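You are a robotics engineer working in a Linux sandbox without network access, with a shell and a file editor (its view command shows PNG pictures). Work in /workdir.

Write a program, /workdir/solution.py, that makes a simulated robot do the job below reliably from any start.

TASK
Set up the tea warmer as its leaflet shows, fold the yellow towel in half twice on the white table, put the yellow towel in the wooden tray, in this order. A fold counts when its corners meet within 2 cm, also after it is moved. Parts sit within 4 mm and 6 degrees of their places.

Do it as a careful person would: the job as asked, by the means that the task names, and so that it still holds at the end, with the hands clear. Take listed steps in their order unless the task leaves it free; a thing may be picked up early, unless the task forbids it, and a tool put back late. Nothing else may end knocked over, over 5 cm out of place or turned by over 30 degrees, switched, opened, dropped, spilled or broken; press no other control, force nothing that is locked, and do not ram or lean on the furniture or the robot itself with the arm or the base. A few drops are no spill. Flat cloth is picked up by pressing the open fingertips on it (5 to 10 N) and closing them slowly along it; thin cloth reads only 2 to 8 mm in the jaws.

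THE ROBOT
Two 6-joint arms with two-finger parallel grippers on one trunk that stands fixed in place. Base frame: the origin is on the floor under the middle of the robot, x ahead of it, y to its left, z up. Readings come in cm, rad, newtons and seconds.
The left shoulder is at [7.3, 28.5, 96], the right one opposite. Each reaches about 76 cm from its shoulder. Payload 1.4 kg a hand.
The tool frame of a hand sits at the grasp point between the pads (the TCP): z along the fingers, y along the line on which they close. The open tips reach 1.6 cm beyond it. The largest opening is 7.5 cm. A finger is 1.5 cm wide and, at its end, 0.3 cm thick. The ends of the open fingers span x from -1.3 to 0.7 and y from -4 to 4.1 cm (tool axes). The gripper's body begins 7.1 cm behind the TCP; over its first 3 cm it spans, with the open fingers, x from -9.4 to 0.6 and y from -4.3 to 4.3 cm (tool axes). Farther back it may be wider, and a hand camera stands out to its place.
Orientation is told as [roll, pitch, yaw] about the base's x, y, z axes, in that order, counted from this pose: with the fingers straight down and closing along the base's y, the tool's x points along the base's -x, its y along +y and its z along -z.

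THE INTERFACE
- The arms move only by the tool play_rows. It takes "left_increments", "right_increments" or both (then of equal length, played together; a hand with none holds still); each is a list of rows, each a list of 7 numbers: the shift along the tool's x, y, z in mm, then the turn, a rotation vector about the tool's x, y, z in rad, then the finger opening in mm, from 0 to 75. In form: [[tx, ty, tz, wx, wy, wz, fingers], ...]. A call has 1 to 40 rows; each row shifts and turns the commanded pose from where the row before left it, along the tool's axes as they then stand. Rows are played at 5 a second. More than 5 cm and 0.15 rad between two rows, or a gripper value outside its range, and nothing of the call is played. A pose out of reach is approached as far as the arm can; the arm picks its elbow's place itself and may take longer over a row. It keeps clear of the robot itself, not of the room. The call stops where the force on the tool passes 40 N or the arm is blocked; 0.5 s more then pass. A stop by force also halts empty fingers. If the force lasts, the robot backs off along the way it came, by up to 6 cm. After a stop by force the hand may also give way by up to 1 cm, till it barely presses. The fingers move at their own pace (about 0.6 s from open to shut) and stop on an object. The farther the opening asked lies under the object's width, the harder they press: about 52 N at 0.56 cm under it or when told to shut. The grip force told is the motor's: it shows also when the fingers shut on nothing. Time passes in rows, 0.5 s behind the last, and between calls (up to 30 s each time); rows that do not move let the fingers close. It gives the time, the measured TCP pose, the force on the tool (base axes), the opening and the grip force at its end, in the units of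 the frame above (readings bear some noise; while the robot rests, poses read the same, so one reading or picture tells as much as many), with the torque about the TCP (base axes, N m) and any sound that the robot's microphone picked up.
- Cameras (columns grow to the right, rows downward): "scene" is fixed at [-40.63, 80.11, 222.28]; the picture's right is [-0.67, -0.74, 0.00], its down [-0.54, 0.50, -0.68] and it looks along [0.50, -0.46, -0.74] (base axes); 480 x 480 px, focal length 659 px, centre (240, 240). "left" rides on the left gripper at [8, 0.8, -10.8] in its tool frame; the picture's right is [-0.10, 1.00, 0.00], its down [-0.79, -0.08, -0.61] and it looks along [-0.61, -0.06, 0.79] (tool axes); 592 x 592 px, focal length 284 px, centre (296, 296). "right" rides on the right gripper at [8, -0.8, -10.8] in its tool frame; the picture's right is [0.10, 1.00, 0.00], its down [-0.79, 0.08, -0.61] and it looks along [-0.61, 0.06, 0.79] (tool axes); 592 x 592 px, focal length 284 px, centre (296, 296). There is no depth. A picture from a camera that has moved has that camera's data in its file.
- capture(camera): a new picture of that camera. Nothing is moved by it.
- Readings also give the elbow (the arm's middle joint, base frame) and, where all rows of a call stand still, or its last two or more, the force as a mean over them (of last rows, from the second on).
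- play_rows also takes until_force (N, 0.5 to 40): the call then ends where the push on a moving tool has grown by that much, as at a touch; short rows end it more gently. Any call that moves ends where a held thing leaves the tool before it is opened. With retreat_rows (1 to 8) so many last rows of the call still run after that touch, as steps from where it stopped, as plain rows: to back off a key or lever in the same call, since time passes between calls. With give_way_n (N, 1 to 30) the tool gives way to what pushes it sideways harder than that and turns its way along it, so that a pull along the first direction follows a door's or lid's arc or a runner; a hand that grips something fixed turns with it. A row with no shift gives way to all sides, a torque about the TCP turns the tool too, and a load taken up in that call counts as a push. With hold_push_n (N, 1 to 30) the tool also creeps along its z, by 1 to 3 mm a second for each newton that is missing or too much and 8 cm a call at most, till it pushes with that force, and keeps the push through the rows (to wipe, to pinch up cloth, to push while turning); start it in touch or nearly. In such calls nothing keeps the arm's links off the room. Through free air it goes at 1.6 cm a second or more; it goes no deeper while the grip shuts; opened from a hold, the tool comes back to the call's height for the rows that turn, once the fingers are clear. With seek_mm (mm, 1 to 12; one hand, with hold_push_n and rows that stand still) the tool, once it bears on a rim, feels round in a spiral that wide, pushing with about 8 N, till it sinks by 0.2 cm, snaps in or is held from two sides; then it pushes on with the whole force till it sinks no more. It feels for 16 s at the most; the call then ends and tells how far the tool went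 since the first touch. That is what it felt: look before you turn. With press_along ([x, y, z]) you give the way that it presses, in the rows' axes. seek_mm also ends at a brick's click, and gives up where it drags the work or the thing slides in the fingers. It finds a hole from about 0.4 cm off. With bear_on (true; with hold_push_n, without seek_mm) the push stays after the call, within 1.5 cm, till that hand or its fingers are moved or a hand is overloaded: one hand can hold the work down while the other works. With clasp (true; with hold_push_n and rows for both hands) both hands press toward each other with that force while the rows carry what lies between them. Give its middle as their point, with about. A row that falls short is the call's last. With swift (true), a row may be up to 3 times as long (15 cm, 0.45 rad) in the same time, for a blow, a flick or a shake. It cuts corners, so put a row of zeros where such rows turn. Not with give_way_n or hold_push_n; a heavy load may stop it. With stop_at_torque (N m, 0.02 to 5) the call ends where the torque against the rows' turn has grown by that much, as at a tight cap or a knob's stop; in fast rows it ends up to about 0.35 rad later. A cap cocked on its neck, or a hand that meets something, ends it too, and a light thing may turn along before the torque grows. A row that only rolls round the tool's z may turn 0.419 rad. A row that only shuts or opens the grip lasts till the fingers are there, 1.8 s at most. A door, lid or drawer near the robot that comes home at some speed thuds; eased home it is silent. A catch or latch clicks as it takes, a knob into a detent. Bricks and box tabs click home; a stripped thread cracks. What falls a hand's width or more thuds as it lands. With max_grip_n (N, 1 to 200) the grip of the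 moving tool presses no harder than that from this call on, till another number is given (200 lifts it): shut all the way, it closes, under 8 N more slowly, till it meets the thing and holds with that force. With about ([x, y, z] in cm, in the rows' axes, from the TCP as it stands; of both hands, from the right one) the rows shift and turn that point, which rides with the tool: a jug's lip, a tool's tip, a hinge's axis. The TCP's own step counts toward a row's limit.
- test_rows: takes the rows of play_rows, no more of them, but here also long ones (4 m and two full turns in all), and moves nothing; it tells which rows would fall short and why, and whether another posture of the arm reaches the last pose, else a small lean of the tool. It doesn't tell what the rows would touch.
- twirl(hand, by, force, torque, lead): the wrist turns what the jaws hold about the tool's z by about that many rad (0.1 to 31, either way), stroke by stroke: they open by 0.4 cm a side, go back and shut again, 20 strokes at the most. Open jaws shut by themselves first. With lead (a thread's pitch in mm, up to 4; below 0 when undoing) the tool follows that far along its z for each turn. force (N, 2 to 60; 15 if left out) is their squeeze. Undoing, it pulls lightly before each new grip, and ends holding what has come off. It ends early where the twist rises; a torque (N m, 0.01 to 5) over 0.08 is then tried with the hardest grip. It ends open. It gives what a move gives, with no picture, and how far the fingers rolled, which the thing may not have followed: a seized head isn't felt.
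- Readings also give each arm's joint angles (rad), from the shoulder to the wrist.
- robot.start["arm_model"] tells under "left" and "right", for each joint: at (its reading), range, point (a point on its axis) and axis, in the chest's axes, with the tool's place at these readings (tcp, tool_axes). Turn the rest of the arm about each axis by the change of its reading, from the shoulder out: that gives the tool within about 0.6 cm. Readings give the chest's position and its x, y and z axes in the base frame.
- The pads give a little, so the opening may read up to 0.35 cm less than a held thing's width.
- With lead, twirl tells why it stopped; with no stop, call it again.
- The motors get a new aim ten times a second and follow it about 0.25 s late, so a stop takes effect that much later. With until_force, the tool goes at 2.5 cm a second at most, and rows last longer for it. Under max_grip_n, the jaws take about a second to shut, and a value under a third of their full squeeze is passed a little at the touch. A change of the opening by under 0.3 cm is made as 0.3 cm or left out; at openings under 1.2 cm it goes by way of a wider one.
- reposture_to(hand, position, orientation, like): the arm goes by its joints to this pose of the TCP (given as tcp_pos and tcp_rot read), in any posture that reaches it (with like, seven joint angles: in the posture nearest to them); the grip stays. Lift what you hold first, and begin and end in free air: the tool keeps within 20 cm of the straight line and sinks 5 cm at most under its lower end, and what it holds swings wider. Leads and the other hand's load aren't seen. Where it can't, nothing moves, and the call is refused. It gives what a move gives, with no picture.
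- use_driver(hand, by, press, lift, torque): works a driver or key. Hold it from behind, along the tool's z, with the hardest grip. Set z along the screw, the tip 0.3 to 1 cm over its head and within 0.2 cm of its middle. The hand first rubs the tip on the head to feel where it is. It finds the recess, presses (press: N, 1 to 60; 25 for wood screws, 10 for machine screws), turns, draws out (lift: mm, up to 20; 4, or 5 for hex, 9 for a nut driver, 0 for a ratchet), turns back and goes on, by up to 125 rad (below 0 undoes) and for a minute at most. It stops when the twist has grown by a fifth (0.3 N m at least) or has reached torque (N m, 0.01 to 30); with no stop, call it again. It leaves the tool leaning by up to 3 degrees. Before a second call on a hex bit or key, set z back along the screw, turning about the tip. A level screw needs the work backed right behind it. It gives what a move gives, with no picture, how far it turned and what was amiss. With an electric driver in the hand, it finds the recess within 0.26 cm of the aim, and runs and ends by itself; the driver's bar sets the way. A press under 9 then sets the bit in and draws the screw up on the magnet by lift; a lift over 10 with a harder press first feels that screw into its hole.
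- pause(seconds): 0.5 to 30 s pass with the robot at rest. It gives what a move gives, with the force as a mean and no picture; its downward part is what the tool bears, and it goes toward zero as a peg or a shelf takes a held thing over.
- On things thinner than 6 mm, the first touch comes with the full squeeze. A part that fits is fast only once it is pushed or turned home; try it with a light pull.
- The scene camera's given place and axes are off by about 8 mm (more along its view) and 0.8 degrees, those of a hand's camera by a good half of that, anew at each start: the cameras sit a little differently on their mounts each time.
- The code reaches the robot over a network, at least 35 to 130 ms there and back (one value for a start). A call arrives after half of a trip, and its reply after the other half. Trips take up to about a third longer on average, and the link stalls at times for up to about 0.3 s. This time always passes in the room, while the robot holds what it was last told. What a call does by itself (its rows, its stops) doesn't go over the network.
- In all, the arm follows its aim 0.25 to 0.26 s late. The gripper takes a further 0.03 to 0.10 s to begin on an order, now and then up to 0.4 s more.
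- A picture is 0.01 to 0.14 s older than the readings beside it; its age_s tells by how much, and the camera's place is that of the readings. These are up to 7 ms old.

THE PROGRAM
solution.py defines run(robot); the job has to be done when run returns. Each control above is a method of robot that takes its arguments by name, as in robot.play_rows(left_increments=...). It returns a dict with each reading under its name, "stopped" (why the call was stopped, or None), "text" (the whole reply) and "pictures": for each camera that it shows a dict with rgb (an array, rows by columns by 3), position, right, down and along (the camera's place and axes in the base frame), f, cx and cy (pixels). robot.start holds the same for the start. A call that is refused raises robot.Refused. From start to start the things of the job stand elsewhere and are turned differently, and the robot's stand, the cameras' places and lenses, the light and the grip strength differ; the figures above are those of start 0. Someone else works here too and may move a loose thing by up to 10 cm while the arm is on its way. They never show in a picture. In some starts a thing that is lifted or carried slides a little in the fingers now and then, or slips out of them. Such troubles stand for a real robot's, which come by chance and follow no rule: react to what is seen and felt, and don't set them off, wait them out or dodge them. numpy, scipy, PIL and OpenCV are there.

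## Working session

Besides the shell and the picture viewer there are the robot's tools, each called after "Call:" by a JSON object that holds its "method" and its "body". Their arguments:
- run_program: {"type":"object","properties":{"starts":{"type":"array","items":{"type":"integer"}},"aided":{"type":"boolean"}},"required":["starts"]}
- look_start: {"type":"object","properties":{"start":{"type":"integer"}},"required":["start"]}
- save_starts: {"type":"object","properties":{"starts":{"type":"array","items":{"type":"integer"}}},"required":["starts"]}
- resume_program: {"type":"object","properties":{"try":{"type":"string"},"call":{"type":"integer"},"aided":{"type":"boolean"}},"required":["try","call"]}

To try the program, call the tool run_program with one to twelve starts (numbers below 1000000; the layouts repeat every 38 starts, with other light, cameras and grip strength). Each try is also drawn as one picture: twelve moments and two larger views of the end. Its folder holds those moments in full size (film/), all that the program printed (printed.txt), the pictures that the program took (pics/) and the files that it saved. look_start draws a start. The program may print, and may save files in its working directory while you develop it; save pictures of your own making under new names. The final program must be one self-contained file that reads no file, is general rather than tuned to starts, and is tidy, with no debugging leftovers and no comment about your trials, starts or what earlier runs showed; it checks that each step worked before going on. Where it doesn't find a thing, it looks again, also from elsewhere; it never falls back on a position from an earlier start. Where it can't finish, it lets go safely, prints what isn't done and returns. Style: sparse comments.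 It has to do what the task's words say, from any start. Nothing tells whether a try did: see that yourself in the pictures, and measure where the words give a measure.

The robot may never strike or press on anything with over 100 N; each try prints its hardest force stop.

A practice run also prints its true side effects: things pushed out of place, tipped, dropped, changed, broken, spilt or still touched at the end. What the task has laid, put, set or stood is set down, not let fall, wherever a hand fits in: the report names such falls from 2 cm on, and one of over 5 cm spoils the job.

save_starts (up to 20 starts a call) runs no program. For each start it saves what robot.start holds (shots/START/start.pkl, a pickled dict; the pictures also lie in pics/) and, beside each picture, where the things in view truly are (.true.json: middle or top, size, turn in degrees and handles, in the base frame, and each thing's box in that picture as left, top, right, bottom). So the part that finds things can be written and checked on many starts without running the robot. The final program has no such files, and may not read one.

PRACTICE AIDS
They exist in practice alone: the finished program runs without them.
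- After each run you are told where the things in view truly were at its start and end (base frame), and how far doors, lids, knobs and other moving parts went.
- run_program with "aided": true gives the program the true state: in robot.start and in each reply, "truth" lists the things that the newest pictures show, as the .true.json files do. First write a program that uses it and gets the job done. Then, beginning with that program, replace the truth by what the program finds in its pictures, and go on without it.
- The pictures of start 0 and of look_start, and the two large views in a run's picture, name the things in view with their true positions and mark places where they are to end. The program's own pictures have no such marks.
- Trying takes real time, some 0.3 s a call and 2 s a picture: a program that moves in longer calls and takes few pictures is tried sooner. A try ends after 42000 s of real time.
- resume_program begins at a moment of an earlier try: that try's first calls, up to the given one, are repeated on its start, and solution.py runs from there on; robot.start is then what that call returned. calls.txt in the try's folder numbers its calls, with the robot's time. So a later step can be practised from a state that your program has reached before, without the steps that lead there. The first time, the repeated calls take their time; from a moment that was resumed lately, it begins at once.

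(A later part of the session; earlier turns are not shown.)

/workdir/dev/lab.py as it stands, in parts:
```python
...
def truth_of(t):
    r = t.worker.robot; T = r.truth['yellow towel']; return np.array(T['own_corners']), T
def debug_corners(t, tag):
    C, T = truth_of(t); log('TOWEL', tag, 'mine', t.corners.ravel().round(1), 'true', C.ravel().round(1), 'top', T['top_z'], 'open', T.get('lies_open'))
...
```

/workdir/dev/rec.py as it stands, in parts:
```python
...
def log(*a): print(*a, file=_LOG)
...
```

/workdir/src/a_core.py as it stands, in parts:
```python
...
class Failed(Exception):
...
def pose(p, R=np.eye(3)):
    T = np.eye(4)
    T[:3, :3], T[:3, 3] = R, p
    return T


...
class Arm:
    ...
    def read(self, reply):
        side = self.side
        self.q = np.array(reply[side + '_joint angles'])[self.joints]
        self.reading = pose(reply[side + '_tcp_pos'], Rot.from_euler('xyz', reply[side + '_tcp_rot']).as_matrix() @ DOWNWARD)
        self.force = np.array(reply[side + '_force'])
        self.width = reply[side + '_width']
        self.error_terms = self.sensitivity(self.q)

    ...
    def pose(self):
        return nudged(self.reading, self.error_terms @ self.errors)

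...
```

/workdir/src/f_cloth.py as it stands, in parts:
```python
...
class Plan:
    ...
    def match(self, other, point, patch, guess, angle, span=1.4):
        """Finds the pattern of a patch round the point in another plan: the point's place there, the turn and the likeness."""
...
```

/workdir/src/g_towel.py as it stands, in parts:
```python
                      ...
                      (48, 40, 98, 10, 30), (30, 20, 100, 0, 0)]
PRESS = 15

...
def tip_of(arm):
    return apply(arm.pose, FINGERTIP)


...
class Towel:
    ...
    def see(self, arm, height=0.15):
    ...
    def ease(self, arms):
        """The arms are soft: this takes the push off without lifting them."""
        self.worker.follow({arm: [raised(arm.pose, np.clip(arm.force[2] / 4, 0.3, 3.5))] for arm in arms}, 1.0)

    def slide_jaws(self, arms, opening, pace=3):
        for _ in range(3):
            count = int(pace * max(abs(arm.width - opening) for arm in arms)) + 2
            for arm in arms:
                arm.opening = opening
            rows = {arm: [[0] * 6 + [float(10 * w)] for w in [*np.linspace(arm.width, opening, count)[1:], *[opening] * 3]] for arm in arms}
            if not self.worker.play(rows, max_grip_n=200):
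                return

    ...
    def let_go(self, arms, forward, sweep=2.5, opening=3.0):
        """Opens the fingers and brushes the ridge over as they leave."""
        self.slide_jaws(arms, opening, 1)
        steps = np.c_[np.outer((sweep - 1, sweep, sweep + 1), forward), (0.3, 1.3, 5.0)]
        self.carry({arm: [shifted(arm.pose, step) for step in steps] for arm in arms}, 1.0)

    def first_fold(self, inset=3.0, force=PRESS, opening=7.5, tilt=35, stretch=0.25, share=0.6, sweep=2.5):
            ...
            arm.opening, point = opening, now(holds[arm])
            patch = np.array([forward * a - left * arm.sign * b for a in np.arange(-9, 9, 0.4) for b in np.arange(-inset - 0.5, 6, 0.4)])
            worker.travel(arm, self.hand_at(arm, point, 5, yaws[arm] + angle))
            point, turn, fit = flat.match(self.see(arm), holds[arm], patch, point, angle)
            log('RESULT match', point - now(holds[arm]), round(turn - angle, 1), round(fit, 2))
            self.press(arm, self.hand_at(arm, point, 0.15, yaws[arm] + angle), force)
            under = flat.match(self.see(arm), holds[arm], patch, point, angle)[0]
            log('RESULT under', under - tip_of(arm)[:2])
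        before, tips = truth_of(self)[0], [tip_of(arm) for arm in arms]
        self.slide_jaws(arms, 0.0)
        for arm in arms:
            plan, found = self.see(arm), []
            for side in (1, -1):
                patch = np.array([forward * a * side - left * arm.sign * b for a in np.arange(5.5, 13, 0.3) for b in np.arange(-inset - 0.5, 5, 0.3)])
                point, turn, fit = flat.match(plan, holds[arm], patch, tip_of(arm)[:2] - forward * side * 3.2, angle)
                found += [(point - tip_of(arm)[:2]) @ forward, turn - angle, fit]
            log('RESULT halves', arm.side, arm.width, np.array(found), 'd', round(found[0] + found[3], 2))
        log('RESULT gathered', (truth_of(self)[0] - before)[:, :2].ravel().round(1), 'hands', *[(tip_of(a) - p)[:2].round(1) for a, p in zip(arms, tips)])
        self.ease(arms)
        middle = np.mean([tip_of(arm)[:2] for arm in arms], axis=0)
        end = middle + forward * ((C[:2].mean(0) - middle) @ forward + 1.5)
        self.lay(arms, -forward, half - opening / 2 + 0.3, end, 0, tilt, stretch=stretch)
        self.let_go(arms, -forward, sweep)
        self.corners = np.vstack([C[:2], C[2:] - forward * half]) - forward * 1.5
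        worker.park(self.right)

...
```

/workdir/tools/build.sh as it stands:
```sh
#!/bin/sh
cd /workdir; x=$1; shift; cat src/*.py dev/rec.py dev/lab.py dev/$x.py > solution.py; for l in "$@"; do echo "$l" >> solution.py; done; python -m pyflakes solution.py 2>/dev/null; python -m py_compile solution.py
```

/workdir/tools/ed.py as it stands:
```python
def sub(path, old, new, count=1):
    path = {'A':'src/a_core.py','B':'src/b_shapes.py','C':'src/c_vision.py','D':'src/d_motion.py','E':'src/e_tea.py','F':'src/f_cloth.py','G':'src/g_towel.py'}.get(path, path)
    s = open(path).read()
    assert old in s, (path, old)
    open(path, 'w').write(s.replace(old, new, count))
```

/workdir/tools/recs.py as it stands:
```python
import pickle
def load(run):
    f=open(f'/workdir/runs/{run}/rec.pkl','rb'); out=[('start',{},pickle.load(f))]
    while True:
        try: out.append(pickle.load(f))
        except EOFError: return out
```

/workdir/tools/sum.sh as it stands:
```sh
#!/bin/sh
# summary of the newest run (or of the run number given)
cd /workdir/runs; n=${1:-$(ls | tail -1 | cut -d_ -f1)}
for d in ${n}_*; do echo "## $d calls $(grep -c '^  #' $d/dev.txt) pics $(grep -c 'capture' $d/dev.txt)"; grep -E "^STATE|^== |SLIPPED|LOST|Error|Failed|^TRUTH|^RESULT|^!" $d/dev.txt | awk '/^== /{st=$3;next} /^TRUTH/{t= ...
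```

View /workdir/view/m.png

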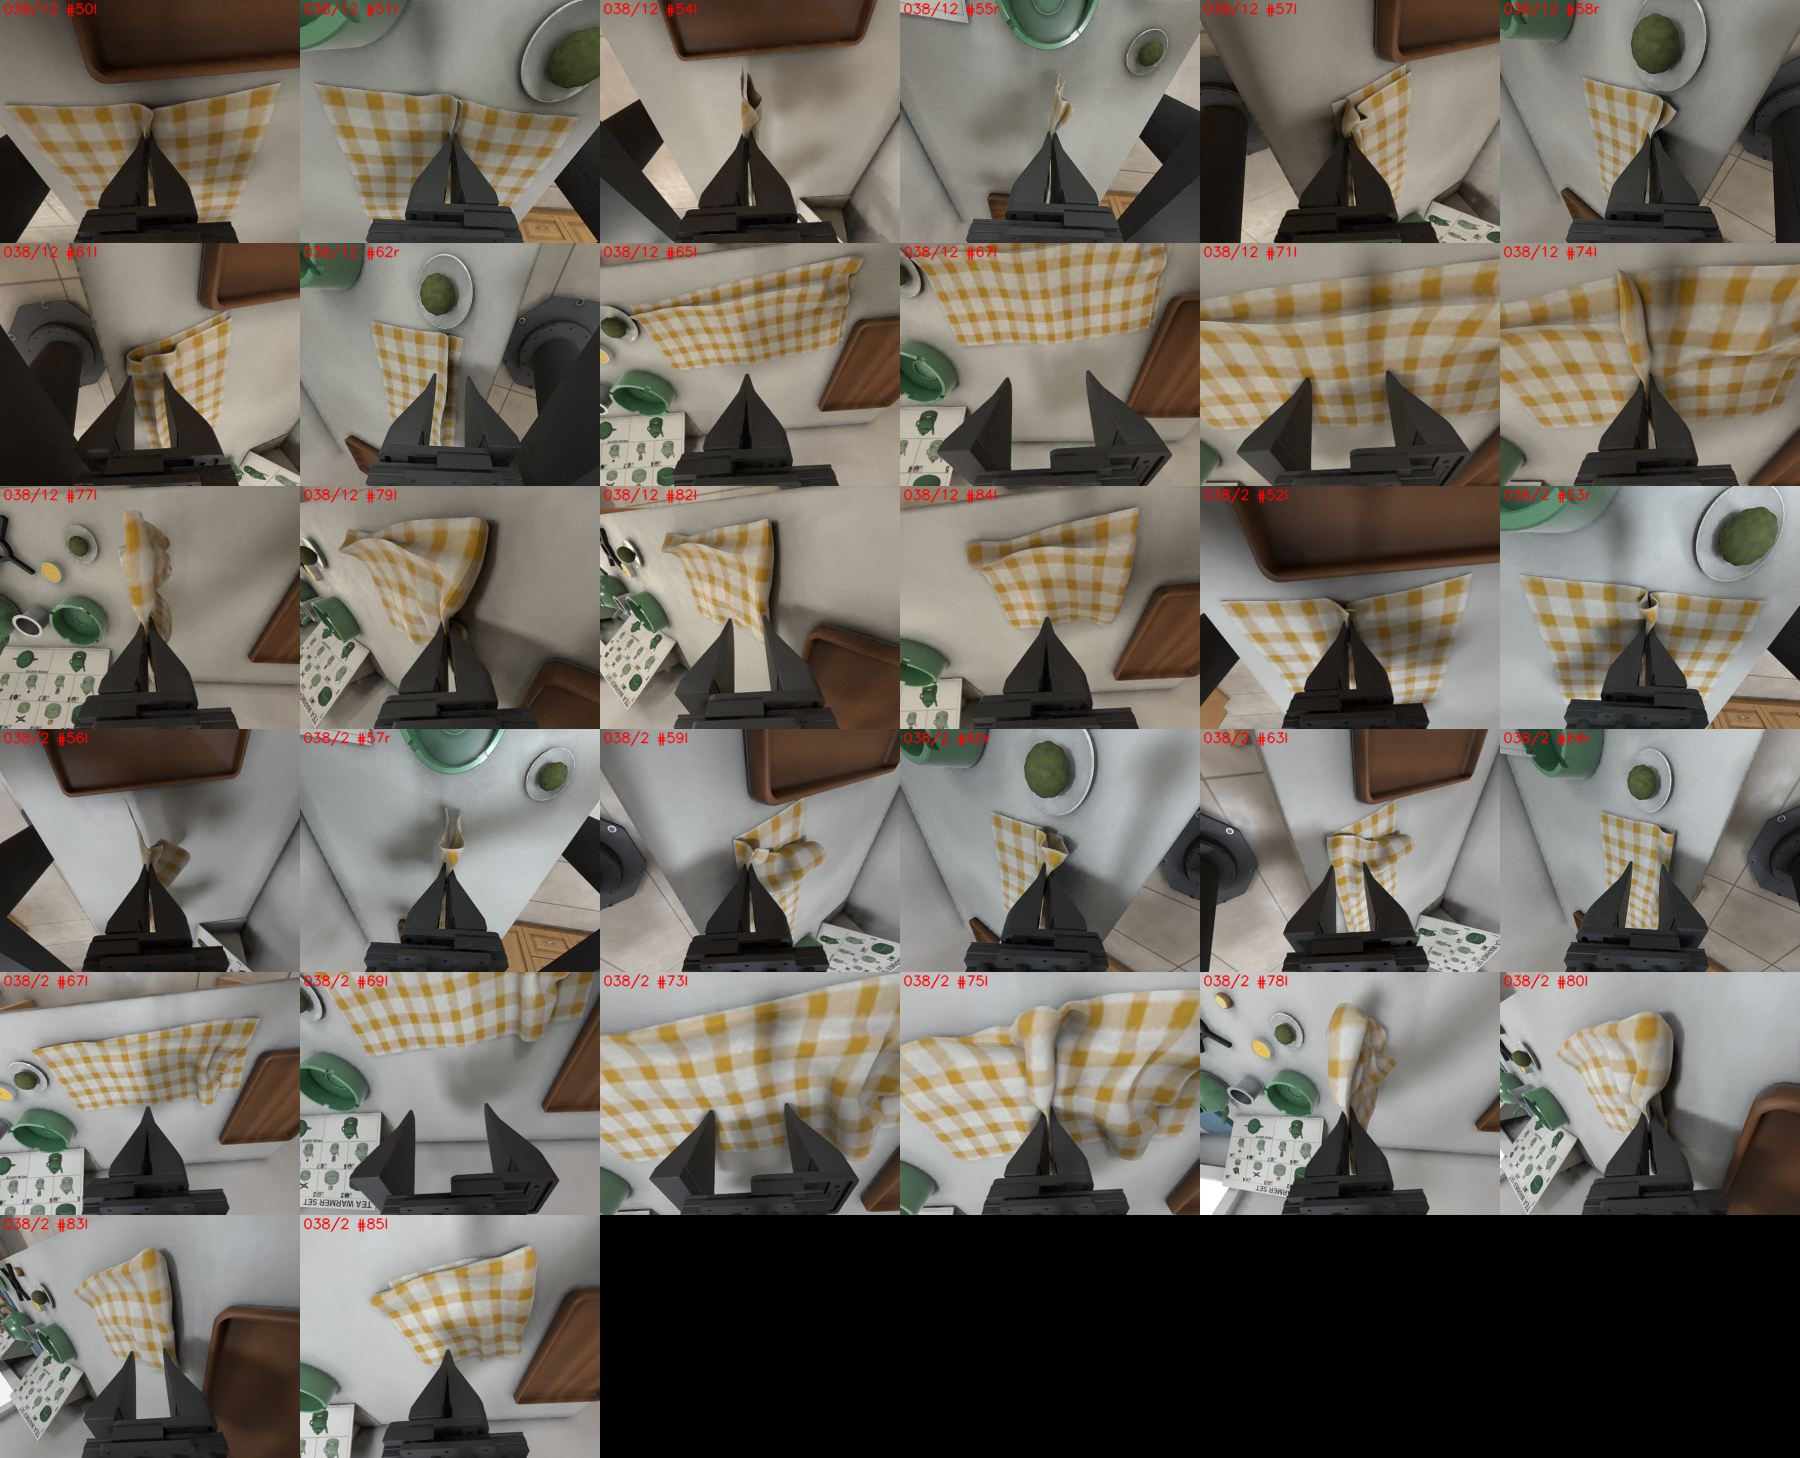

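```bash
cd /workdir && sed -n '/RESULT gathered/,/RESULT fold1/p' runs/038_start12/dev.txt | grep -v "met\|capture" | head -22 | cut -c1-170; python tools/pm.py 4 450 120,100,472,400 038_start12:50,51,54,55 038_start2:52,53,56,57 038_start18:52,53,56,57 038_start34:54,55,58,59
```

```text
RESULT gathered [ 3.9  0.3  3.4  0.2 -3.5 -0.3 -3.3  0.1] hands [ 0. -0.] [ 0.  -0.1]
  #52 t109 l n4 [34.15 16.15 76.78] [ -0.  -3. -91.] F [1.8, -1.5, -0.8] w 0.3 42.7    10.1s
  #52 t109 r n4 [ 34.87 -11.9   76.89] [-2.  2. 91.] F [-0.9, 0.6, -0.1] w 0.25 60.3    10.1s
  #53 t112 l n13 [41.29 16.57 91.04] [  0.  -4. -91.] F [-2.0, 0.1, -1.4] w 0.3 43.6    12.9s
  #53 t112 r n13 [ 41.84 -12.    91.82] [-2.  2. 91.] F [-4.0, -1.8, -1.0] w 0.25 60.1    12.9s
RESULT hang 55 [41.7  2.6 15.9] [0.3, 0.25]  [ -2.5  18.4   4.   -1.5 -17.3   4.1  -0.6 -18.2   4.   -0.5  17.7   4.5]
  #56 t119 l n28 [26.31 16.03 76.52] [ 27.  -2. -92.] F [-1.0, -0.4, 3.1] w 0.29 42.7    29.5s
  #56 t119 r n28 [ 26.82 -11.93  76.89] [-36.   1.  90.] F [0.4, 0.2, 0.3] w 0.25 59.2    29.5s
RESULT hang 58 [27.4  2.4  1.4] [0.29, 0.25]  [  8.   19.1   0.1  11.4 -16.9   0.1  11.6 -17.6   0.2   8.8  18.3   0.2]
  #59 t121 l n6 [26.08 16.55 76.31] [ 26.  -1. -91.] F [0.5, 0.4, -0.5] w 2.98 0.1 {'max_grip_n': 200}   9.1s
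  #59 t121 r n6 [ 26.78 -12.32  76.91] [-37.   2.  90.] F [0.5, 0.0, 0.9] w 3.04 0.1 {'max_grip_n': 200}   9.1s
  #60 t124 l n15 [23.19 16.78 78.93] [ 17.  -1. -92.] F [1.4, 0.4, -0.2] w 2.98 0.0  row 12 (row 12: the arm would meet the robot's body; short by 0.5 cm and 0.  8.5s
  #60 t124 r n15 [ 24.03 -12.57  80.08] [-26.   2.  90.] F [0.6, 0.4, -0.7] w 3.04 0.0  row 12 (row 12: the arm would meet the robot's body; short by 0.5 cm and 0.  8.5s
RESULT hang 62 [24.3  2.4  4.2] [2.98, 3.04] short [ 11.2  19.2   0.1  14.4 -16.9   0.1  14.7 -17.6   0.2  12.   18.4   0.2]
  #63 t130 r n24 [ 26.76 -40.06  98.82] [-1. -9.  0.] F [-1.2, 0.3, -0.1] w 3.04 0.1    2.9s
   travel right [ 27. -40.  99.] 0 height 99.0 miss [ 0.27 -0.03  0.05]
  #64 t135 l n22 [28.13  2.32 91.97] [-2. -9. -2.] F [0.6, -0.7, 0.6] w 0.0 46.6    2.6s
   travel left [28.27  2.77 91.81] 0 height 91.8 miss [ 0.06  0.04 -0.21]
TOWEL survey mine [ 22.4  19.3  25.4 -16.3  38.9 -15.   36.1  21.3] true [ 35.5  21.6  74.1  38.7 -14.5  74.1  39.  -15.2  74.2  36.3  20.8  74.2] top 75.8 open 0.51
RESULT fold1 # 65 0-3 [-0.8  0.8 -0.1] 1-2 [-0.3  0.7 -0.1] top 75.8 open 0.51
RESULT gathered 0.3 1.7 [ 0.7 -3.5 -0.2  2.8  0.   3.3  0.8 -4.3] hand [ 0.1 -0.2]
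  #75 t156 l n1 [31.14  2.02 76.26] [-3.  2.  2.] F [0.6, -0.5, -1.8] w 0.3 60.3    2.6s
```

View /workdir/view/m.png

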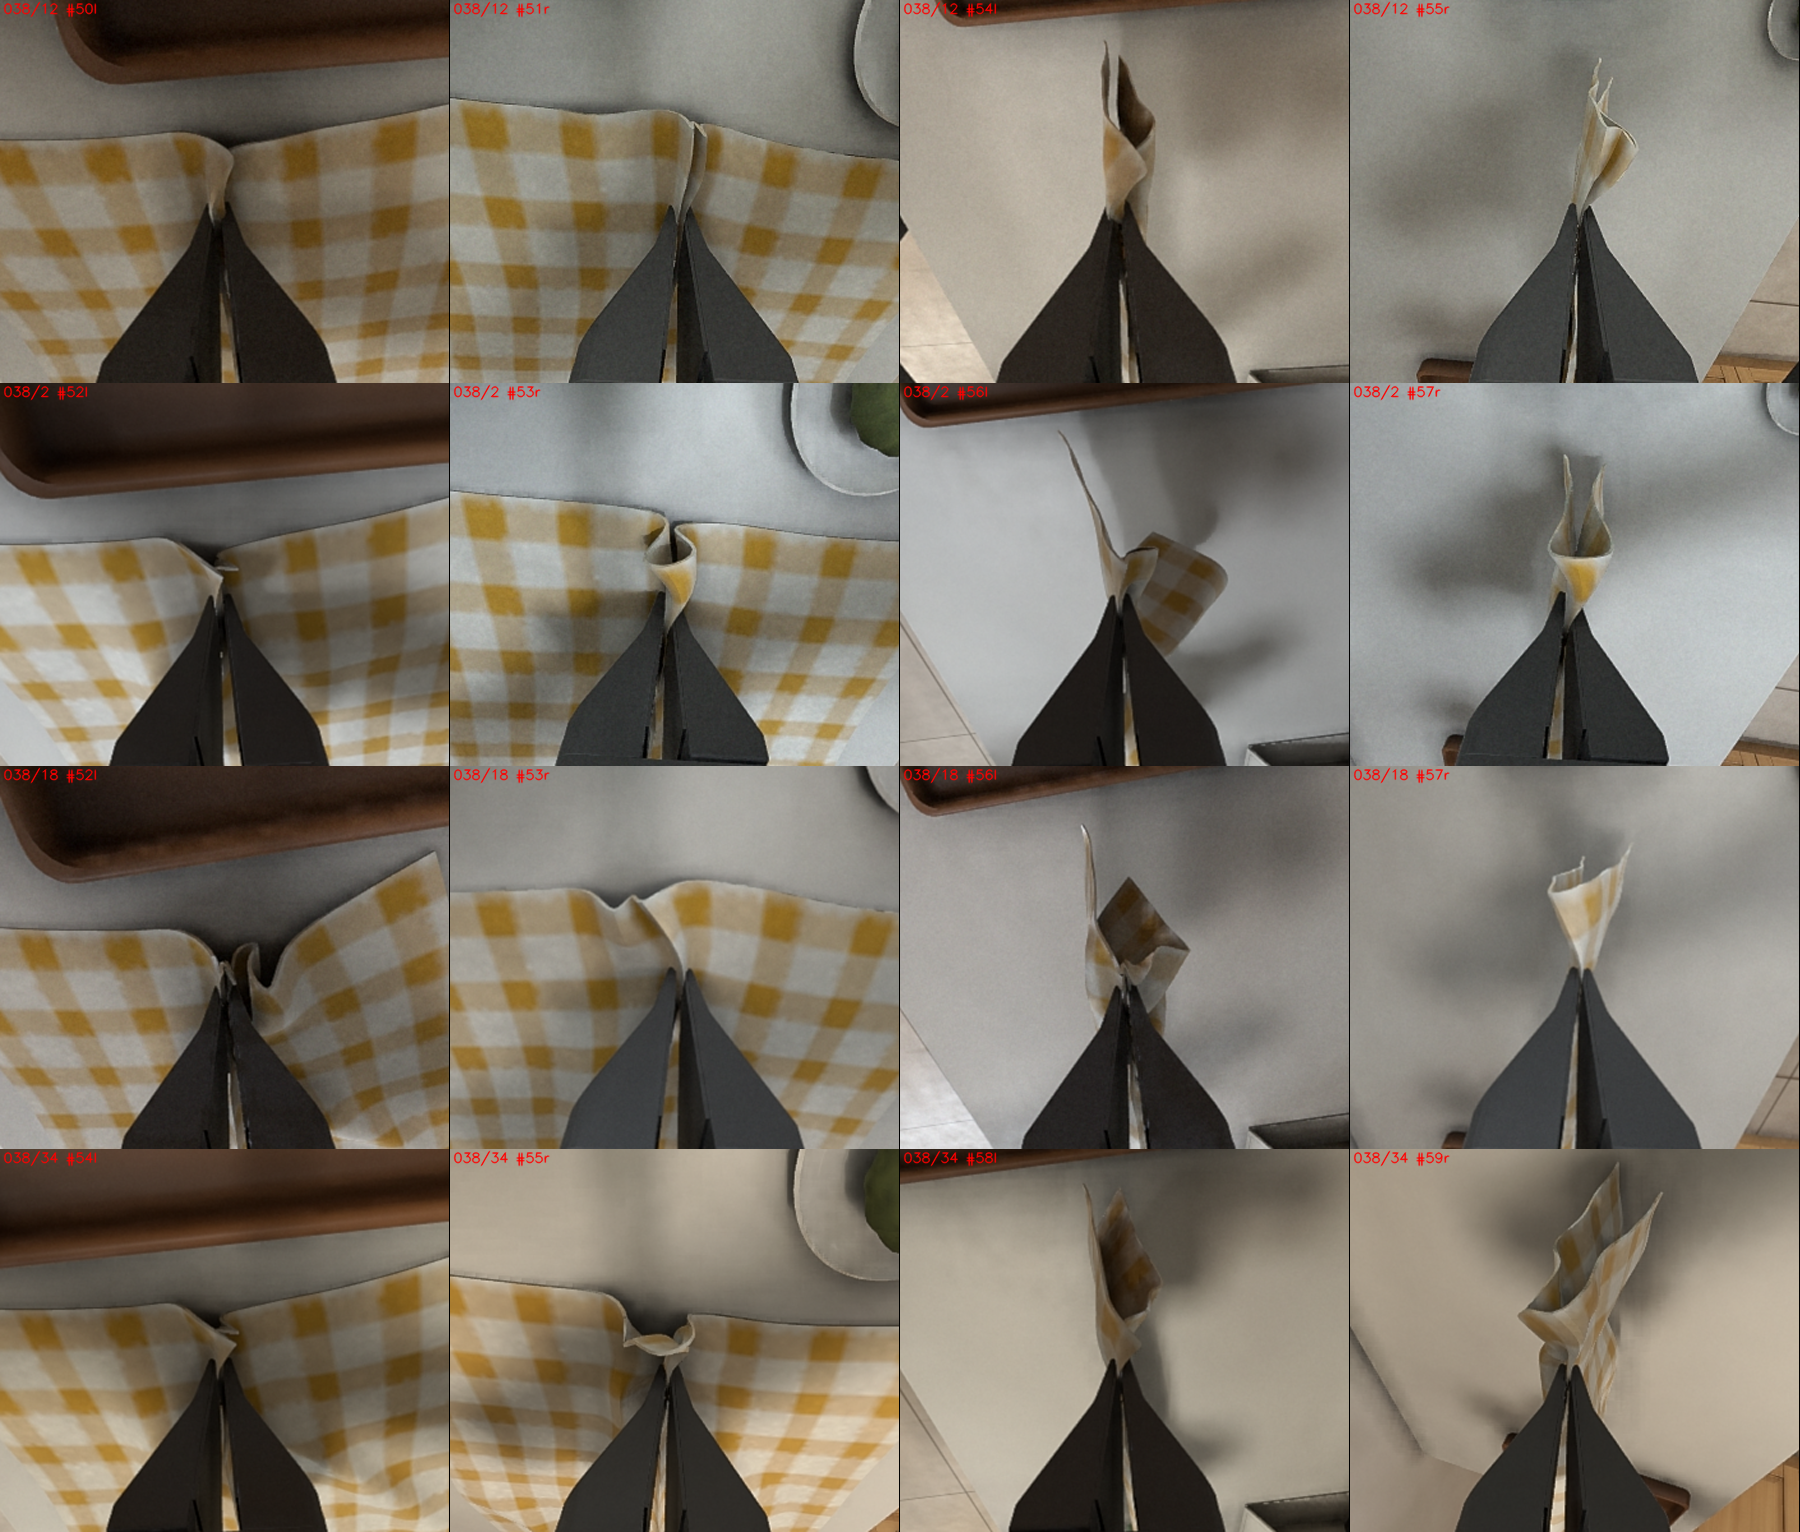

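```bash
cd /workdir && python - <<'E'
import sys; sys.path.insert(0,'tools')
from ed import sub
sub('G','''        raise Failed('cannot see the whole towel')
''','''        debug_corners(self, 'rough')
        return plan
''')
sub('G','for yaw in (0, -20, 20, 0):','for yaw in (0, -20, 20):')
sub('G','inset=3.0, force=PRESS, opening=7.5, tilt=35, stretch=0.25, share=0.6, sweep=2.5','inset=2.0, force=PRESS, opening=4.5, tilt=45, stretch=0.25, share=0.6, sweep=1.5')
sub('G','np.arange(5.5, 13, 0.3)','np.arange(opening / 2 + 2, 13, 0.3)')
sub('G','forward * side * 3.2','forward * side * (opening / 2 - 0.5)')
sub('G','@ forward + 1.5)','@ forward + 2.5)')
sub('G','- forward * half]) - forward * 1.5','- forward * half])')
sub('G','self.let_go(arms, -forward, sweep)','self.let_go(arms, -forward, sweep, 2.0)')
E
tools/build.sh x13 "VAR={2:({},None),18:({},None),12:(dict(opening=4.0,inset=1.5),None),34:(dict(opening=5.0,inset=2.0,stretch=.5),None)}"
```

```text
(no output)
```

Call:
{"method": "run_program", "body": {"starts": [2,12,18,34], "aided": true}}

```text
start 2: the program ran to its end; ended at 132 s after 70 calls; force stops 0; side effects: none; picture: runs/039_start2/film.png
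truly, at the start (base frame, cm): green tea warmer middle [54.0, -24.5, 76.5], turned -45.0 degrees; tealight middle [42.3, -26.7, 74.8], turned -85.0 degrees; cross grate middle [37.0, -39.5, 74.6], turned -41.0 degrees; green teapot middle [51.7, -51.4, 78.4], turned -172.0 degrees; ginger piece middle [34.2, -28.8, 74.8], turned -87.0 degrees; steel infuser middle [51.6, -36.6, 77.0], turned -94.0 degrees; blooming tea ball middle [39.9, -19.5, 76.0], turned -99.0 degrees; green teapot lid middle [35.8, -56.7, 75.9], turned -76.0 degrees; yellow towel middle [51.5, 2.9, 74.1], its own corners [[35.4, 21.2, 74.2], [36.6, -15.0, 74.3], [66.7, -14.9, 74.1], [65.5, 21.4, 74.1]], 100% lying open; white table top [56.5, -8.0, 74.0], turned -90.0 degrees; towel tray top [52.9, 33.0, 74.5], turned -1.0 degrees; little dish middle [39.9, -19.5, 74.6], turned -99.0 degrees; gingerbread roof middle [31.5, -80.5, 75.2], turned 0.0 degrees; lower tree half middle [45.5, -76.1, 78.7], turned -90.0 degrees; gingerbread fence middle [40.5, -80.5, 76.9], turned -90.0 degrees; wooden tray middle [52.9, 33.0, 75.2], turned -1.0 degrees
truly, at the end (base frame, cm): green tea warmer middle [54.0, -24.5, 76.5], turned -45.0 degrees; tealight middle [42.3, -26.7, 74.8], turned -85.0 degrees; cross grate middle [37.0, -39.5, 74.6], turned -41.0 degrees; green teapot middle [51.7, -51.4, 78.4], turned -172.0 degrees; ginger piece middle [34.2, -28.8, 74.8], turned -87.0 degrees; steel infuser middle [51.6, -36.6, 77.0], turned -94.0 degrees; blooming tea ball middle [39.9, -19.5, 76.0], turned -99.0 degrees; green teapot lid middle [35.8, -56.7, 75.9], turned -76.0 degrees; yellow towel middle [42.2, 3.0, 74.4], its own corners [[48.9, 21.8, 74.1], [48.8, -14.5, 74.1], [49.4, -14.8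, 74.2], [47.1, 21.2, 74.3]], 48% lying open; white table top [56.5, -8.0, 74.0], turned -90.0 degrees; towel tray top [52.9, 33.0, 74.5], turned -1.0 degrees; little dish middle [39.9, -19.5, 74.6], turned -99.0 degrees; wooden tray middle [52.9, 33.0, 75.2], turned -1.0 degrees

start 12: the program ran to its end; ended at 133 s after 66 calls; force stops 0; side effects: none; picture: runs/039_start12/film.png
truly, at the start (base frame, cm): green tea warmer middle [44.0, -24.5, 76.5], turned -45.0 degrees; tealight middle [32.3, -27.3, 74.8], turned -89.0 degrees; cross grate middle [28.0, -36.6, 74.6], turned -45.0 degrees; green teapot middle [41.5, -46.5, 78.4], turned 179.0 degrees; ginger piece middle [23.8, -34.6, 74.8], turned -93.0 degrees; steel infuser middle [43.0, -35.5, 77.0], turned -90.0 degrees; blooming tea ball middle [27.8, -19.6, 76.0], turned -93.0 degrees; green teapot lid middle [25.7, -55.0, 75.9], turned -112.0 degrees; yellow towel middle [41.5, 2.9, 74.1], its own corners [[25.4, 21.2, 74.2], [26.6, -15.0, 74.3], [56.7, -14.9, 74.1], [55.5, 21.4, 74.1]], 100% lying open; white table top [46.5, -8.0, 74.0], turned -90.0 degrees; towel tray top [44.8, 32.6, 74.5], turned 0.0 degrees; little dish middle [27.8, -19.6, 74.6], turned -93.0 degrees; teapot leaflet middle [63.9, -38.0, 85.4], turned -90.0 degrees; wooden tray middle [44.8, 32.6, 75.2], turned 0.0 degrees
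truly, at the end (base frame, cm): green tea warmer middle [44.0, -24.5, 76.5], turned -45.0 degrees; tealight middle [32.3, -27.3, 74.8], turned -89.0 degrees; cross grate middle [28.0, -36.6, 74.6], turned -45.0 degrees; green teapot middle [41.5, -46.5, 78.4], turned 179.0 degrees; ginger piece middle [23.8, -34.6, 74.8], turned -93.0 degrees; steel infuser middle [43.0, -35.5, 77.0], turned -90.0 degrees; blooming tea ball middle [27.8, -19.6, 76.0], turned -93.0 degrees; green teapot lid middle [25.7, -55.0, 75.9], turned -112.0 degrees; yellow towel middle [32.8, 2.8, 74.3], its own corners [[39.4, 21.8, 74.1], [39.9, -14.5, 74.1], [39.9, -14.9, 74.2], [38.3, 20.7, 74.3]], 52% lying open; white table top [46.5, -8.0, 74.0], turned -90.0 degrees; towel tray top [44.8, 32.6, 74.5], turned 0.0 degrees; little dish middle [27.8, -19.6, 74.6], turned -93.0 degrees; wooden tray middle [44.8, 32.6, 75.2], turned 0.0 degrees; teapot leaflet middle [63.9, -38.0, 85.4], turned -90.0 degrees; lower tree half middle [35.5, -76.1, 78.7], turned -90.0 degrees

start 18: the program ran to its end; ended at 138 s after 75 calls; force stops 0; side effects: none; picture: runs/039_start18/film.png
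truly, at the start (base frame, cm): green tea warmer middle [54.0, -29.5, 76.5], turned -45.0 degrees; tealight middle [38.1, -34.3, 74.8], turned -101.0 degrees; cross grate middle [38.2, -42.5, 74.6], turned -43.0 degrees; green teapot middle [53.9, -52.0, 78.4], turned 180.0 degrees; ginger piece middle [39.4, -62.1, 74.8], turned -1.0 degrees; steel infuser middle [52.6, -41.0, 77.0], turned -89.0 degrees; blooming tea ball middle [37.0, -25.7, 76.0], turned -99.0 degrees; green teapot lid middle [48.6, -63.3, 75.9], turned 177.0 degrees; yellow towel middle [51.5, -2.1, 74.1], its own corners [[35.4, 16.2, 74.2], [36.6, -20.0, 74.3], [66.7, -19.9, 74.1], [65.5, 16.4, 74.1]], 100% lying open; white table top [56.5, -13.0, 74.0], turned -90.0 degrees; towel tray top [53.9, 28.2, 74.5], turned 1.0 degrees; little dish middle [37.0, -25.7, 74.6], turned -99.0 degrees; gingerbread roof middle [31.5, -85.5, 75.2], turned 0.0 degrees; lower tree half middle [45.5, -81.1, 78.7], turned -90.0 degrees; wooden tray middle [53.9, 28.2, 75.2], turned 1.0 degrees; gingerbread fence middle [40.5, -85.5, 76.9], turned -90.0 degrees
truly, at the end (base frame, cm): green tea warmer middle [54.0, -29.5, 76.5], turned -45.0 degrees; tealight middle [38.1, -34.3, 74.8], turned -101.0 degrees; cross grate middle [38.2, -42.5, 74.6], turned -43.0 degrees; green teapot middle [53.9, -52.0, 78.4], turned 180.0 degrees; ginger piece middle [39.4, -62.1, 74.8], turned -1.0 degrees; steel infuser middle [52.6, -41.0, 77.0], turned -89.0 degrees; blooming tea ball middle [37.0, -25.7, 76.0], turned -99.0 degrees; green teapot lid middle [48.6, -63.3, 75.9], turned 177.0 degrees; yellow towel middle [47.8, 3.2, 75.3], its own corners [[52.6, 17.5, 75.8], [34.7, -3.0, 74.3], [59.7, -11.1, 74.1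], [53.2, 15.7, 74.6]], 49% lying open; white table top [56.5, -13.0, 74.0], turned -90.0 degrees; towel tray top [53.9, 28.2, 74.5], turned 1.0 degrees; little dish middle [37.0, -25.7, 74.6], turned -99.0 degrees; wooden tray middle [53.9, 28.2, 75.2], turned 1.0 degrees

start 34: the program ran to its end; ended at 142 s after 67 calls; force stops 0; side effects: none; picture: runs/039_start34/film.png
truly, at the start (base frame, cm): green tea warmer middle [59.0, -14.5, 76.5], turned -45.0 degrees; tealight middle [46.7, -18.7, 74.8], turned -90.0 degrees; cross grate middle [43.4, -26.0, 74.6], turned -40.0 degrees; green teapot middle [58.9, -37.0, 78.4], turned 180.0 degrees; ginger piece middle [47.7, -27.3, 74.8], turned -78.0 degrees; steel infuser middle [58.0, -25.5, 77.0], turned -90.0 degrees; blooming tea ball middle [45.4, -9.0, 76.0], turned -86.0 degrees; green teapot lid middle [42.7, -44.3, 75.9], turned 121.0 degrees; yellow towel middle [56.5, 12.9, 74.1], its own corners [[40.4, 31.2, 74.2], [41.6, -5.0, 74.3], [71.7, -4.9, 74.1], [70.5, 31.4, 74.1]], 100% lying open; white table top [61.5, 2.0, 74.0], turned -90.0 degrees; towel tray top [54.1, 43.7, 74.5], turned 1.0 degrees; gingerbread roof middle [36.5, -70.5, 75.2], turned 0.0 degrees; little dish middle [45.4, -9.0, 74.6], turned -86.0 degrees; lower tree half middle [50.5, -66.1, 78.7], turned -90.0 degrees; gingerbread fence middle [45.5, -70.5, 76.9], turned -90.0 degrees; pointed tree half middle [50.5, -74.9, 79.0], turned -90.0 degrees
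truly, at the end (base frame, cm): green tea warmer middle [59.0, -14.5, 76.5], turned -45.0 degrees; tealight middle [46.7, -18.7, 74.8], turned -90.0 degrees; cross grate middle [43.4, -26.0, 74.6], turned -40.0 degrees; green teapot middle [58.9, -37.0, 78.4], turned 180.0 degrees; ginger piece middle [47.7, -27.3, 74.8], turned -78.0 degrees; steel infuser middle [58.0, -25.5, 77.0], turned -90.0 degrees; blooming tea ball middle [45.4, -9.0, 76.0], turned -86.0 degrees; green teapot lid middle [42.7, -44.3, 75.9], turned 121.0 degrees; yellow towel middle [48.3, 12.6, 74.2], its own corners [[55.3, 31.5, 74.1], [54.9, -4.8, 74.1], [54.6, -5.8, 74.2], [55.9, 30.4, 74.2]], 54% lying open; white table top [61.5, 2.0, 74.0], turned -90.0 degrees; towel tray top [54.1, 43.7, 74.5], turned 1.0 degrees; little dish middle [45.4, -9.0, 74.6], turned -86.0 degrees; wooden tray middle [54.1, 43.7, 75.2], turned 1.0 degrees; gingerbread roof middle [36.5, -70.5, 75.2], turned 0.0 degrees; lower tree half middle [50.5, -66.1, 78.7], turned -90.0 degrees; gingerbread fence middle [45.5, -70.5, 76.9], turned -90.0 degrees
```

```bash
cd /workdir && tools/sum.sh | grep -v "RESULT match\|variant\|pull" | cut -c3-; python tools/pm.py 9 220 120,60,472,400 $(for s in 2 12 18 34; do n=$(grep -B1 "RESULT halves left" runs/039_start$s/dev.txt -B3 | grep capture | tail -1 | awk '{print substr($1,2)}'); echo 039_start$s:$n-$((n+12)),-1; done)
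```

```text
 039_start12 calls 73 pics 27
STATE state.pkl call 25
RESULT press left 31 [ 0.1 -0.  -0.1] slope [0.] 4.5
RESULT press left 41 [ 0.  0. -0.] slope [0.] 14.2
RESULT under [-0.12 -0.02]
RESULT press right 47 [ 0.1 -0.1 -0.1] slope [0.] 14.2
RESULT under [-0.1 -0.1]
RESULT halves left 0.19 [-1.17  7.5   0.68  0.9  -0.5   0.97] d -0.27
RESULT halves right 0.21 [-1.99 -1.5   0.97  1.71  1.    0.98] d -0.28
RESULT gathered [ 1.7  0.2  1.9  0.3 -1.6  0.5 -4.7  0.2] hands [ 0.7 -0. ] [0.2 0. ]
RESULT hang 56 [44.7  2.8 17.5] [0.19, 0.21]  [  0.3  19.    4.5  -1.3 -17.1   4.1  -1.1 -17.5   4.4   0.5  17.    6. ]
RESULT hang 59 [28.9  2.7  3.3] [0.19, 0.21] short [ 10.4  19.1   0.1  11.1 -17.2   0.1  11.1 -17.4   0.2   9.2  17.9   0.3]
RESULT hang 63 [28.8  2.6  3.4] [1.99, 2.01] short [ 10.6  19.2   0.1  11.1 -17.1   0.1  11.1 -17.4   0.2   9.4  18.    0.3]
RESULT fold1 # 66 0-3 [ 1.1  1.1 -0.2] 1-2 [ 0.   0.4 -0.1] top 76.8 open 0.52
STATE state1.pkl call 66

 039_start18 calls 82 pics 29
STATE state.pkl call 25
RESULT press left 34 [ 0.  -0.2 -0.2] slope [-0.2 -0.2] 4.9
RESULT press left 44 [ 0.3 -0.  -0.1] slope [0.2] 12.5
RESULT under [-0.2   0.08]
RESULT press right 52 [0.3 0.1 0.3] slope [-0.4 -0.4  0.4] 15.7
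RESULT under [-0.05 -0.16]
RESULT halves left 0.22 [-1.94  4.5   0.94  2.1  -2.    0.98] d 0.16
RESULT halves right 0.0 [-2.5   1.5   0.76  1.95 -0.5   0.97] d -0.55
RESULT gathered [ 2.7 -0.1  2.2  0.   0.9  0.5 -1.2  0.7] hands [ 0.5 -0. ] [ 0.  -0.1]
RESULT hang 61 [53.2 -4.1 17.4] [0.22, 0.0]  [  6.7  20.    5.  -18.5   1.1   0.3   6.5  -6.9   0.1   1.5  20.3   4.8]
RESULT hang 64 [37.9 -3.8  1.2] [0.22, 0.0]  [14.7 21.3  1.6 -3.2  0.8  0.3 21.8 -7.3  0.1 15.2 19.5  0.6]
RESULT hang 68 [35.5 -3.8  5.9] [2.02, 1.99]  [17.1 21.3  1.8 -0.8  0.8  0.3 24.2 -7.3  0.1 17.7 19.5  0.6]
RESULT fold1 # 75 0-3 [-0.6  1.8  1.2] 1-2 [-25.    8.1   0.2] top 81.1 open 0.49
STATE state1.pkl call 75

 039_start2 calls 76 pics 27
STATE state.pkl call 25
RESULT press left 31 [ 0.1 -0.1 -0.1] slope [-0.1] 3.8
RESULT press left 44 [ 0.1  0.  -0.1] slope [0.3 0.2 0.1] 15.6
RESULT under [-0.24 -0.05]
RESULT press right 52 [ 0.2 -0.  -0.1] slope [0.] 11.9
RESULT under [-0.19  0.07]
RESULT halves left 0.22 [-0.85  7.5   0.8   2.4  -7.5   0.85] d 1.55
RESULT halves right 0.19 [-2.2   0.5   0.97  1.7  -5.5   0.98] d -0.5
RESULT gathered [ 7.2  1.5  1.8  1.7 -1.7  0.  -4.   0.1] hands [ 0.6 -0.1] [0.2 0.1]
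RESULT hang 60 [55.7  2.5 17. ] [0.22, 0.19]  [ -1.3  19.9   3.8  -0.3 -16.1   3.5   2.1 -16.4   3.6   0.9  18.9   7.2]
RESULT hang 63 [39.7  1.7  1.8] [0.22, 0.19]  [ 10.   19.    0.1   9.1 -17.1   0.1   9.8 -17.5   0.3   7.9  18.5   0.3]
RESULT hang 67 [36.8  1.7  6.3] [2.02, 2.0]  [ 12.1  20.1   0.1  12.  -16.2   0.1  12.6 -16.5   0.2  10.3  19.5   0.3]
RESULT fold1 # 70 0-3 [ 1.8  0.6 -0.2] 1-2 [-0.6  0.3 -0.1] top 76.6 open 0.48
STATE state1.pkl call 70

 039_start34 calls 74 pics 27
STATE state.pkl call 25
RESULT press left 31 [ 0.1  0.  -0.1] slope [0.] 2.8
RESULT press left 41 [ 0.2 -0.  -0.1] slope [0.1] 14.1
RESULT under [-0.12 -0.04]
RESULT press right 48 [ 0.2  0.  -0.2] slope [-0.6  0.1] 13.2
RESULT under [-0.22 -0.15]
RESULT halves left 0.22 [-1.41 -1.5   0.97  2.14 -2.5   0.98] d 0.72
RESULT halves right 0.18 [-2.65 -5.    0.93  1.44 -1.5   0.98] d -1.21
RESULT gathered [ 2.8  0.2  1.7  0.2 -2.6 -1.1 -0.7 -0.7] hands [0.5 0.2] [0.2 0.3]
RESULT hang 57 [59.2 13.9 16.8] [0.22, 0.18]  [ -0.7  17.9   3.4  -2.1 -18.2   3.2  -1.9 -19.1   3.7   0.7  16.9   3.7]
RESULT hang 60 [44.4 13.8  1.5] [0.22, 0.18]  [ 10.9  17.5   0.1  10.4 -18.8   0.1  10.1 -19.8   0.2  11.5  16.5   0.2]
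RESULT hang 64 [41.7 13.7  6.1] [2.02, 1.98]  [ 13.6  17.8   0.1  13.2 -18.5   0.1  12.9 -19.5   0.2  14.2  16.7   0.2]
RESULT fold1 # 67 0-3 [-0.6  1.1 -0.1] 1-2 [ 0.3  1.  -0.1] top 75.5 open 0.54
STATE state1.pkl call 67
```

View /workdir/view/m.png

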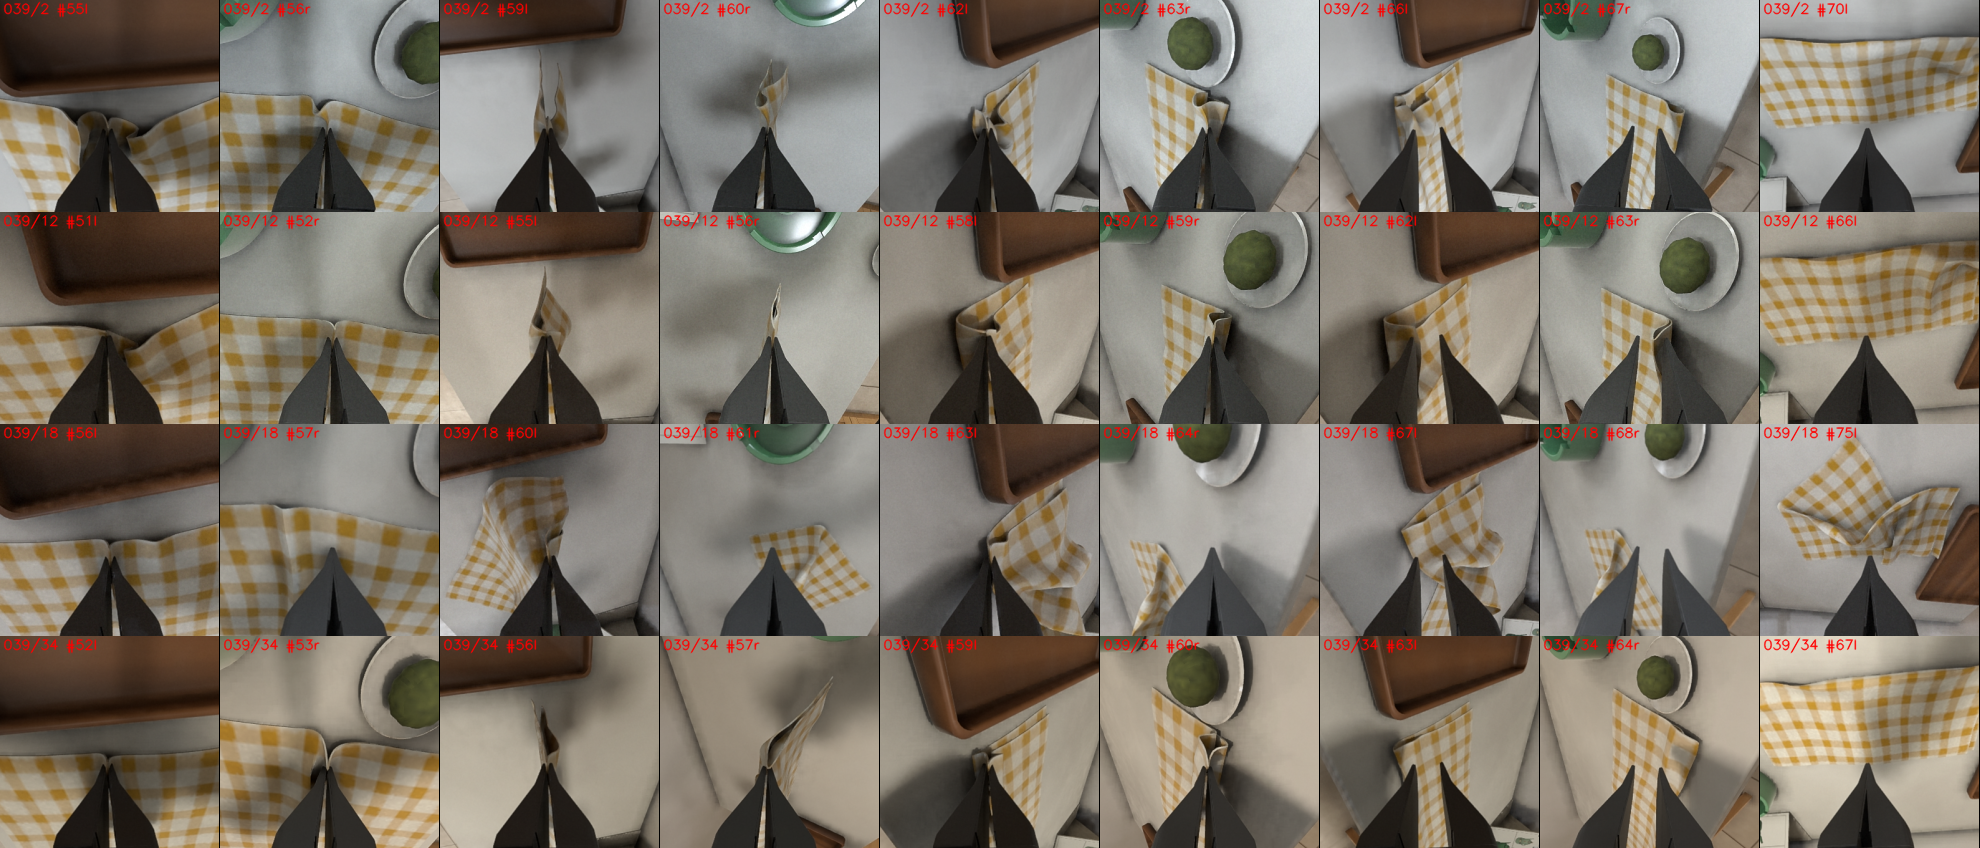

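```bash
cd /workdir && python - <<'E'
import sys; sys.path.insert(0,'tools')
from ed import sub
s=open('src/g_towel.py').read()
a=s.index("        before, tips = truth_of(self)[0], [tip_of(arm) for arm in arms]"); b=s.index("        middle = np.mean([tip_of(arm)[:2] for arm in arms], axis=0)")
s=s[:a]+'''        before, tips = truth_of(self)[0], [tip_of(arm) for arm in arms]
        fed = {(arm, side): 0.0 for arm in arms for side in (1, -1)}
        for width in [*steps, 0.0]:
            step = (arms[0].width - width) / 2
            if width == 0:
                self.ease(arms)
            self.slide_jaws(arms, width, pace)
            for arm in arms:
                plan, found = self.see(arm), []
                for side in (1, -1):
                    patch = np.array([forward * a * side - left * arm.sign * b for a in np.arange(opening / 2 + 1.5, 12, 0.3) for b in np.arange(-inset - 0.5, 5, 0.3)])
                    point, turn, fit = flat.match(plan, holds[arm], patch, tip_of(arm)[:2] - forward * side * (fed[arm, side] + step * 0.7), angle)
                    fed[arm, side] = (tip_of(arm)[:2] - point) @ forward * side
                    found += [fed[arm, side], turn - angle, fit]
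                log('RESULT halves', arm.side[0], arm.width, np.array(found), 'slope', round(np.degrees(arm.pose[2, 1]), 1), 'F', arm.force[2], 'z', round(tip_of(arm)[2] - 74, 2))
            log('RESULT    true', (truth_of(self)[0] - before)[:, 0].ravel().round(1), 'hands', *[(tip_of(a) - p)[0].round(1) for a, p in zip(arms, tips)])
'''+s[b:]
open('src/g_towel.py','w').write(s)
sub('G','PRESS = 15','PRESS = 9')
sub('G','opening=4.5, tilt=45, stretch=0.25, share=0.6, sweep=1.5','opening=6.0, tilt=35, stretch=0.4, share=0.6, sweep=1.5, steps=(4.8, 3.6, 2.4, 1.2), pace=2.6')
sub('G','''count = int(pace * max(abs(arm.width - opening) for arm in arms)) + 2''','''count = max(int(pace * max(abs(arm.width - opening) for arm in arms)), 1) + 1''')
E
tools/build.sh x13 "VAR={2:({},None),18:({},None),12:(dict(opening=4.8,steps=(3.6,2.4,1.2)),None)}"
```

```text
(no output)
```

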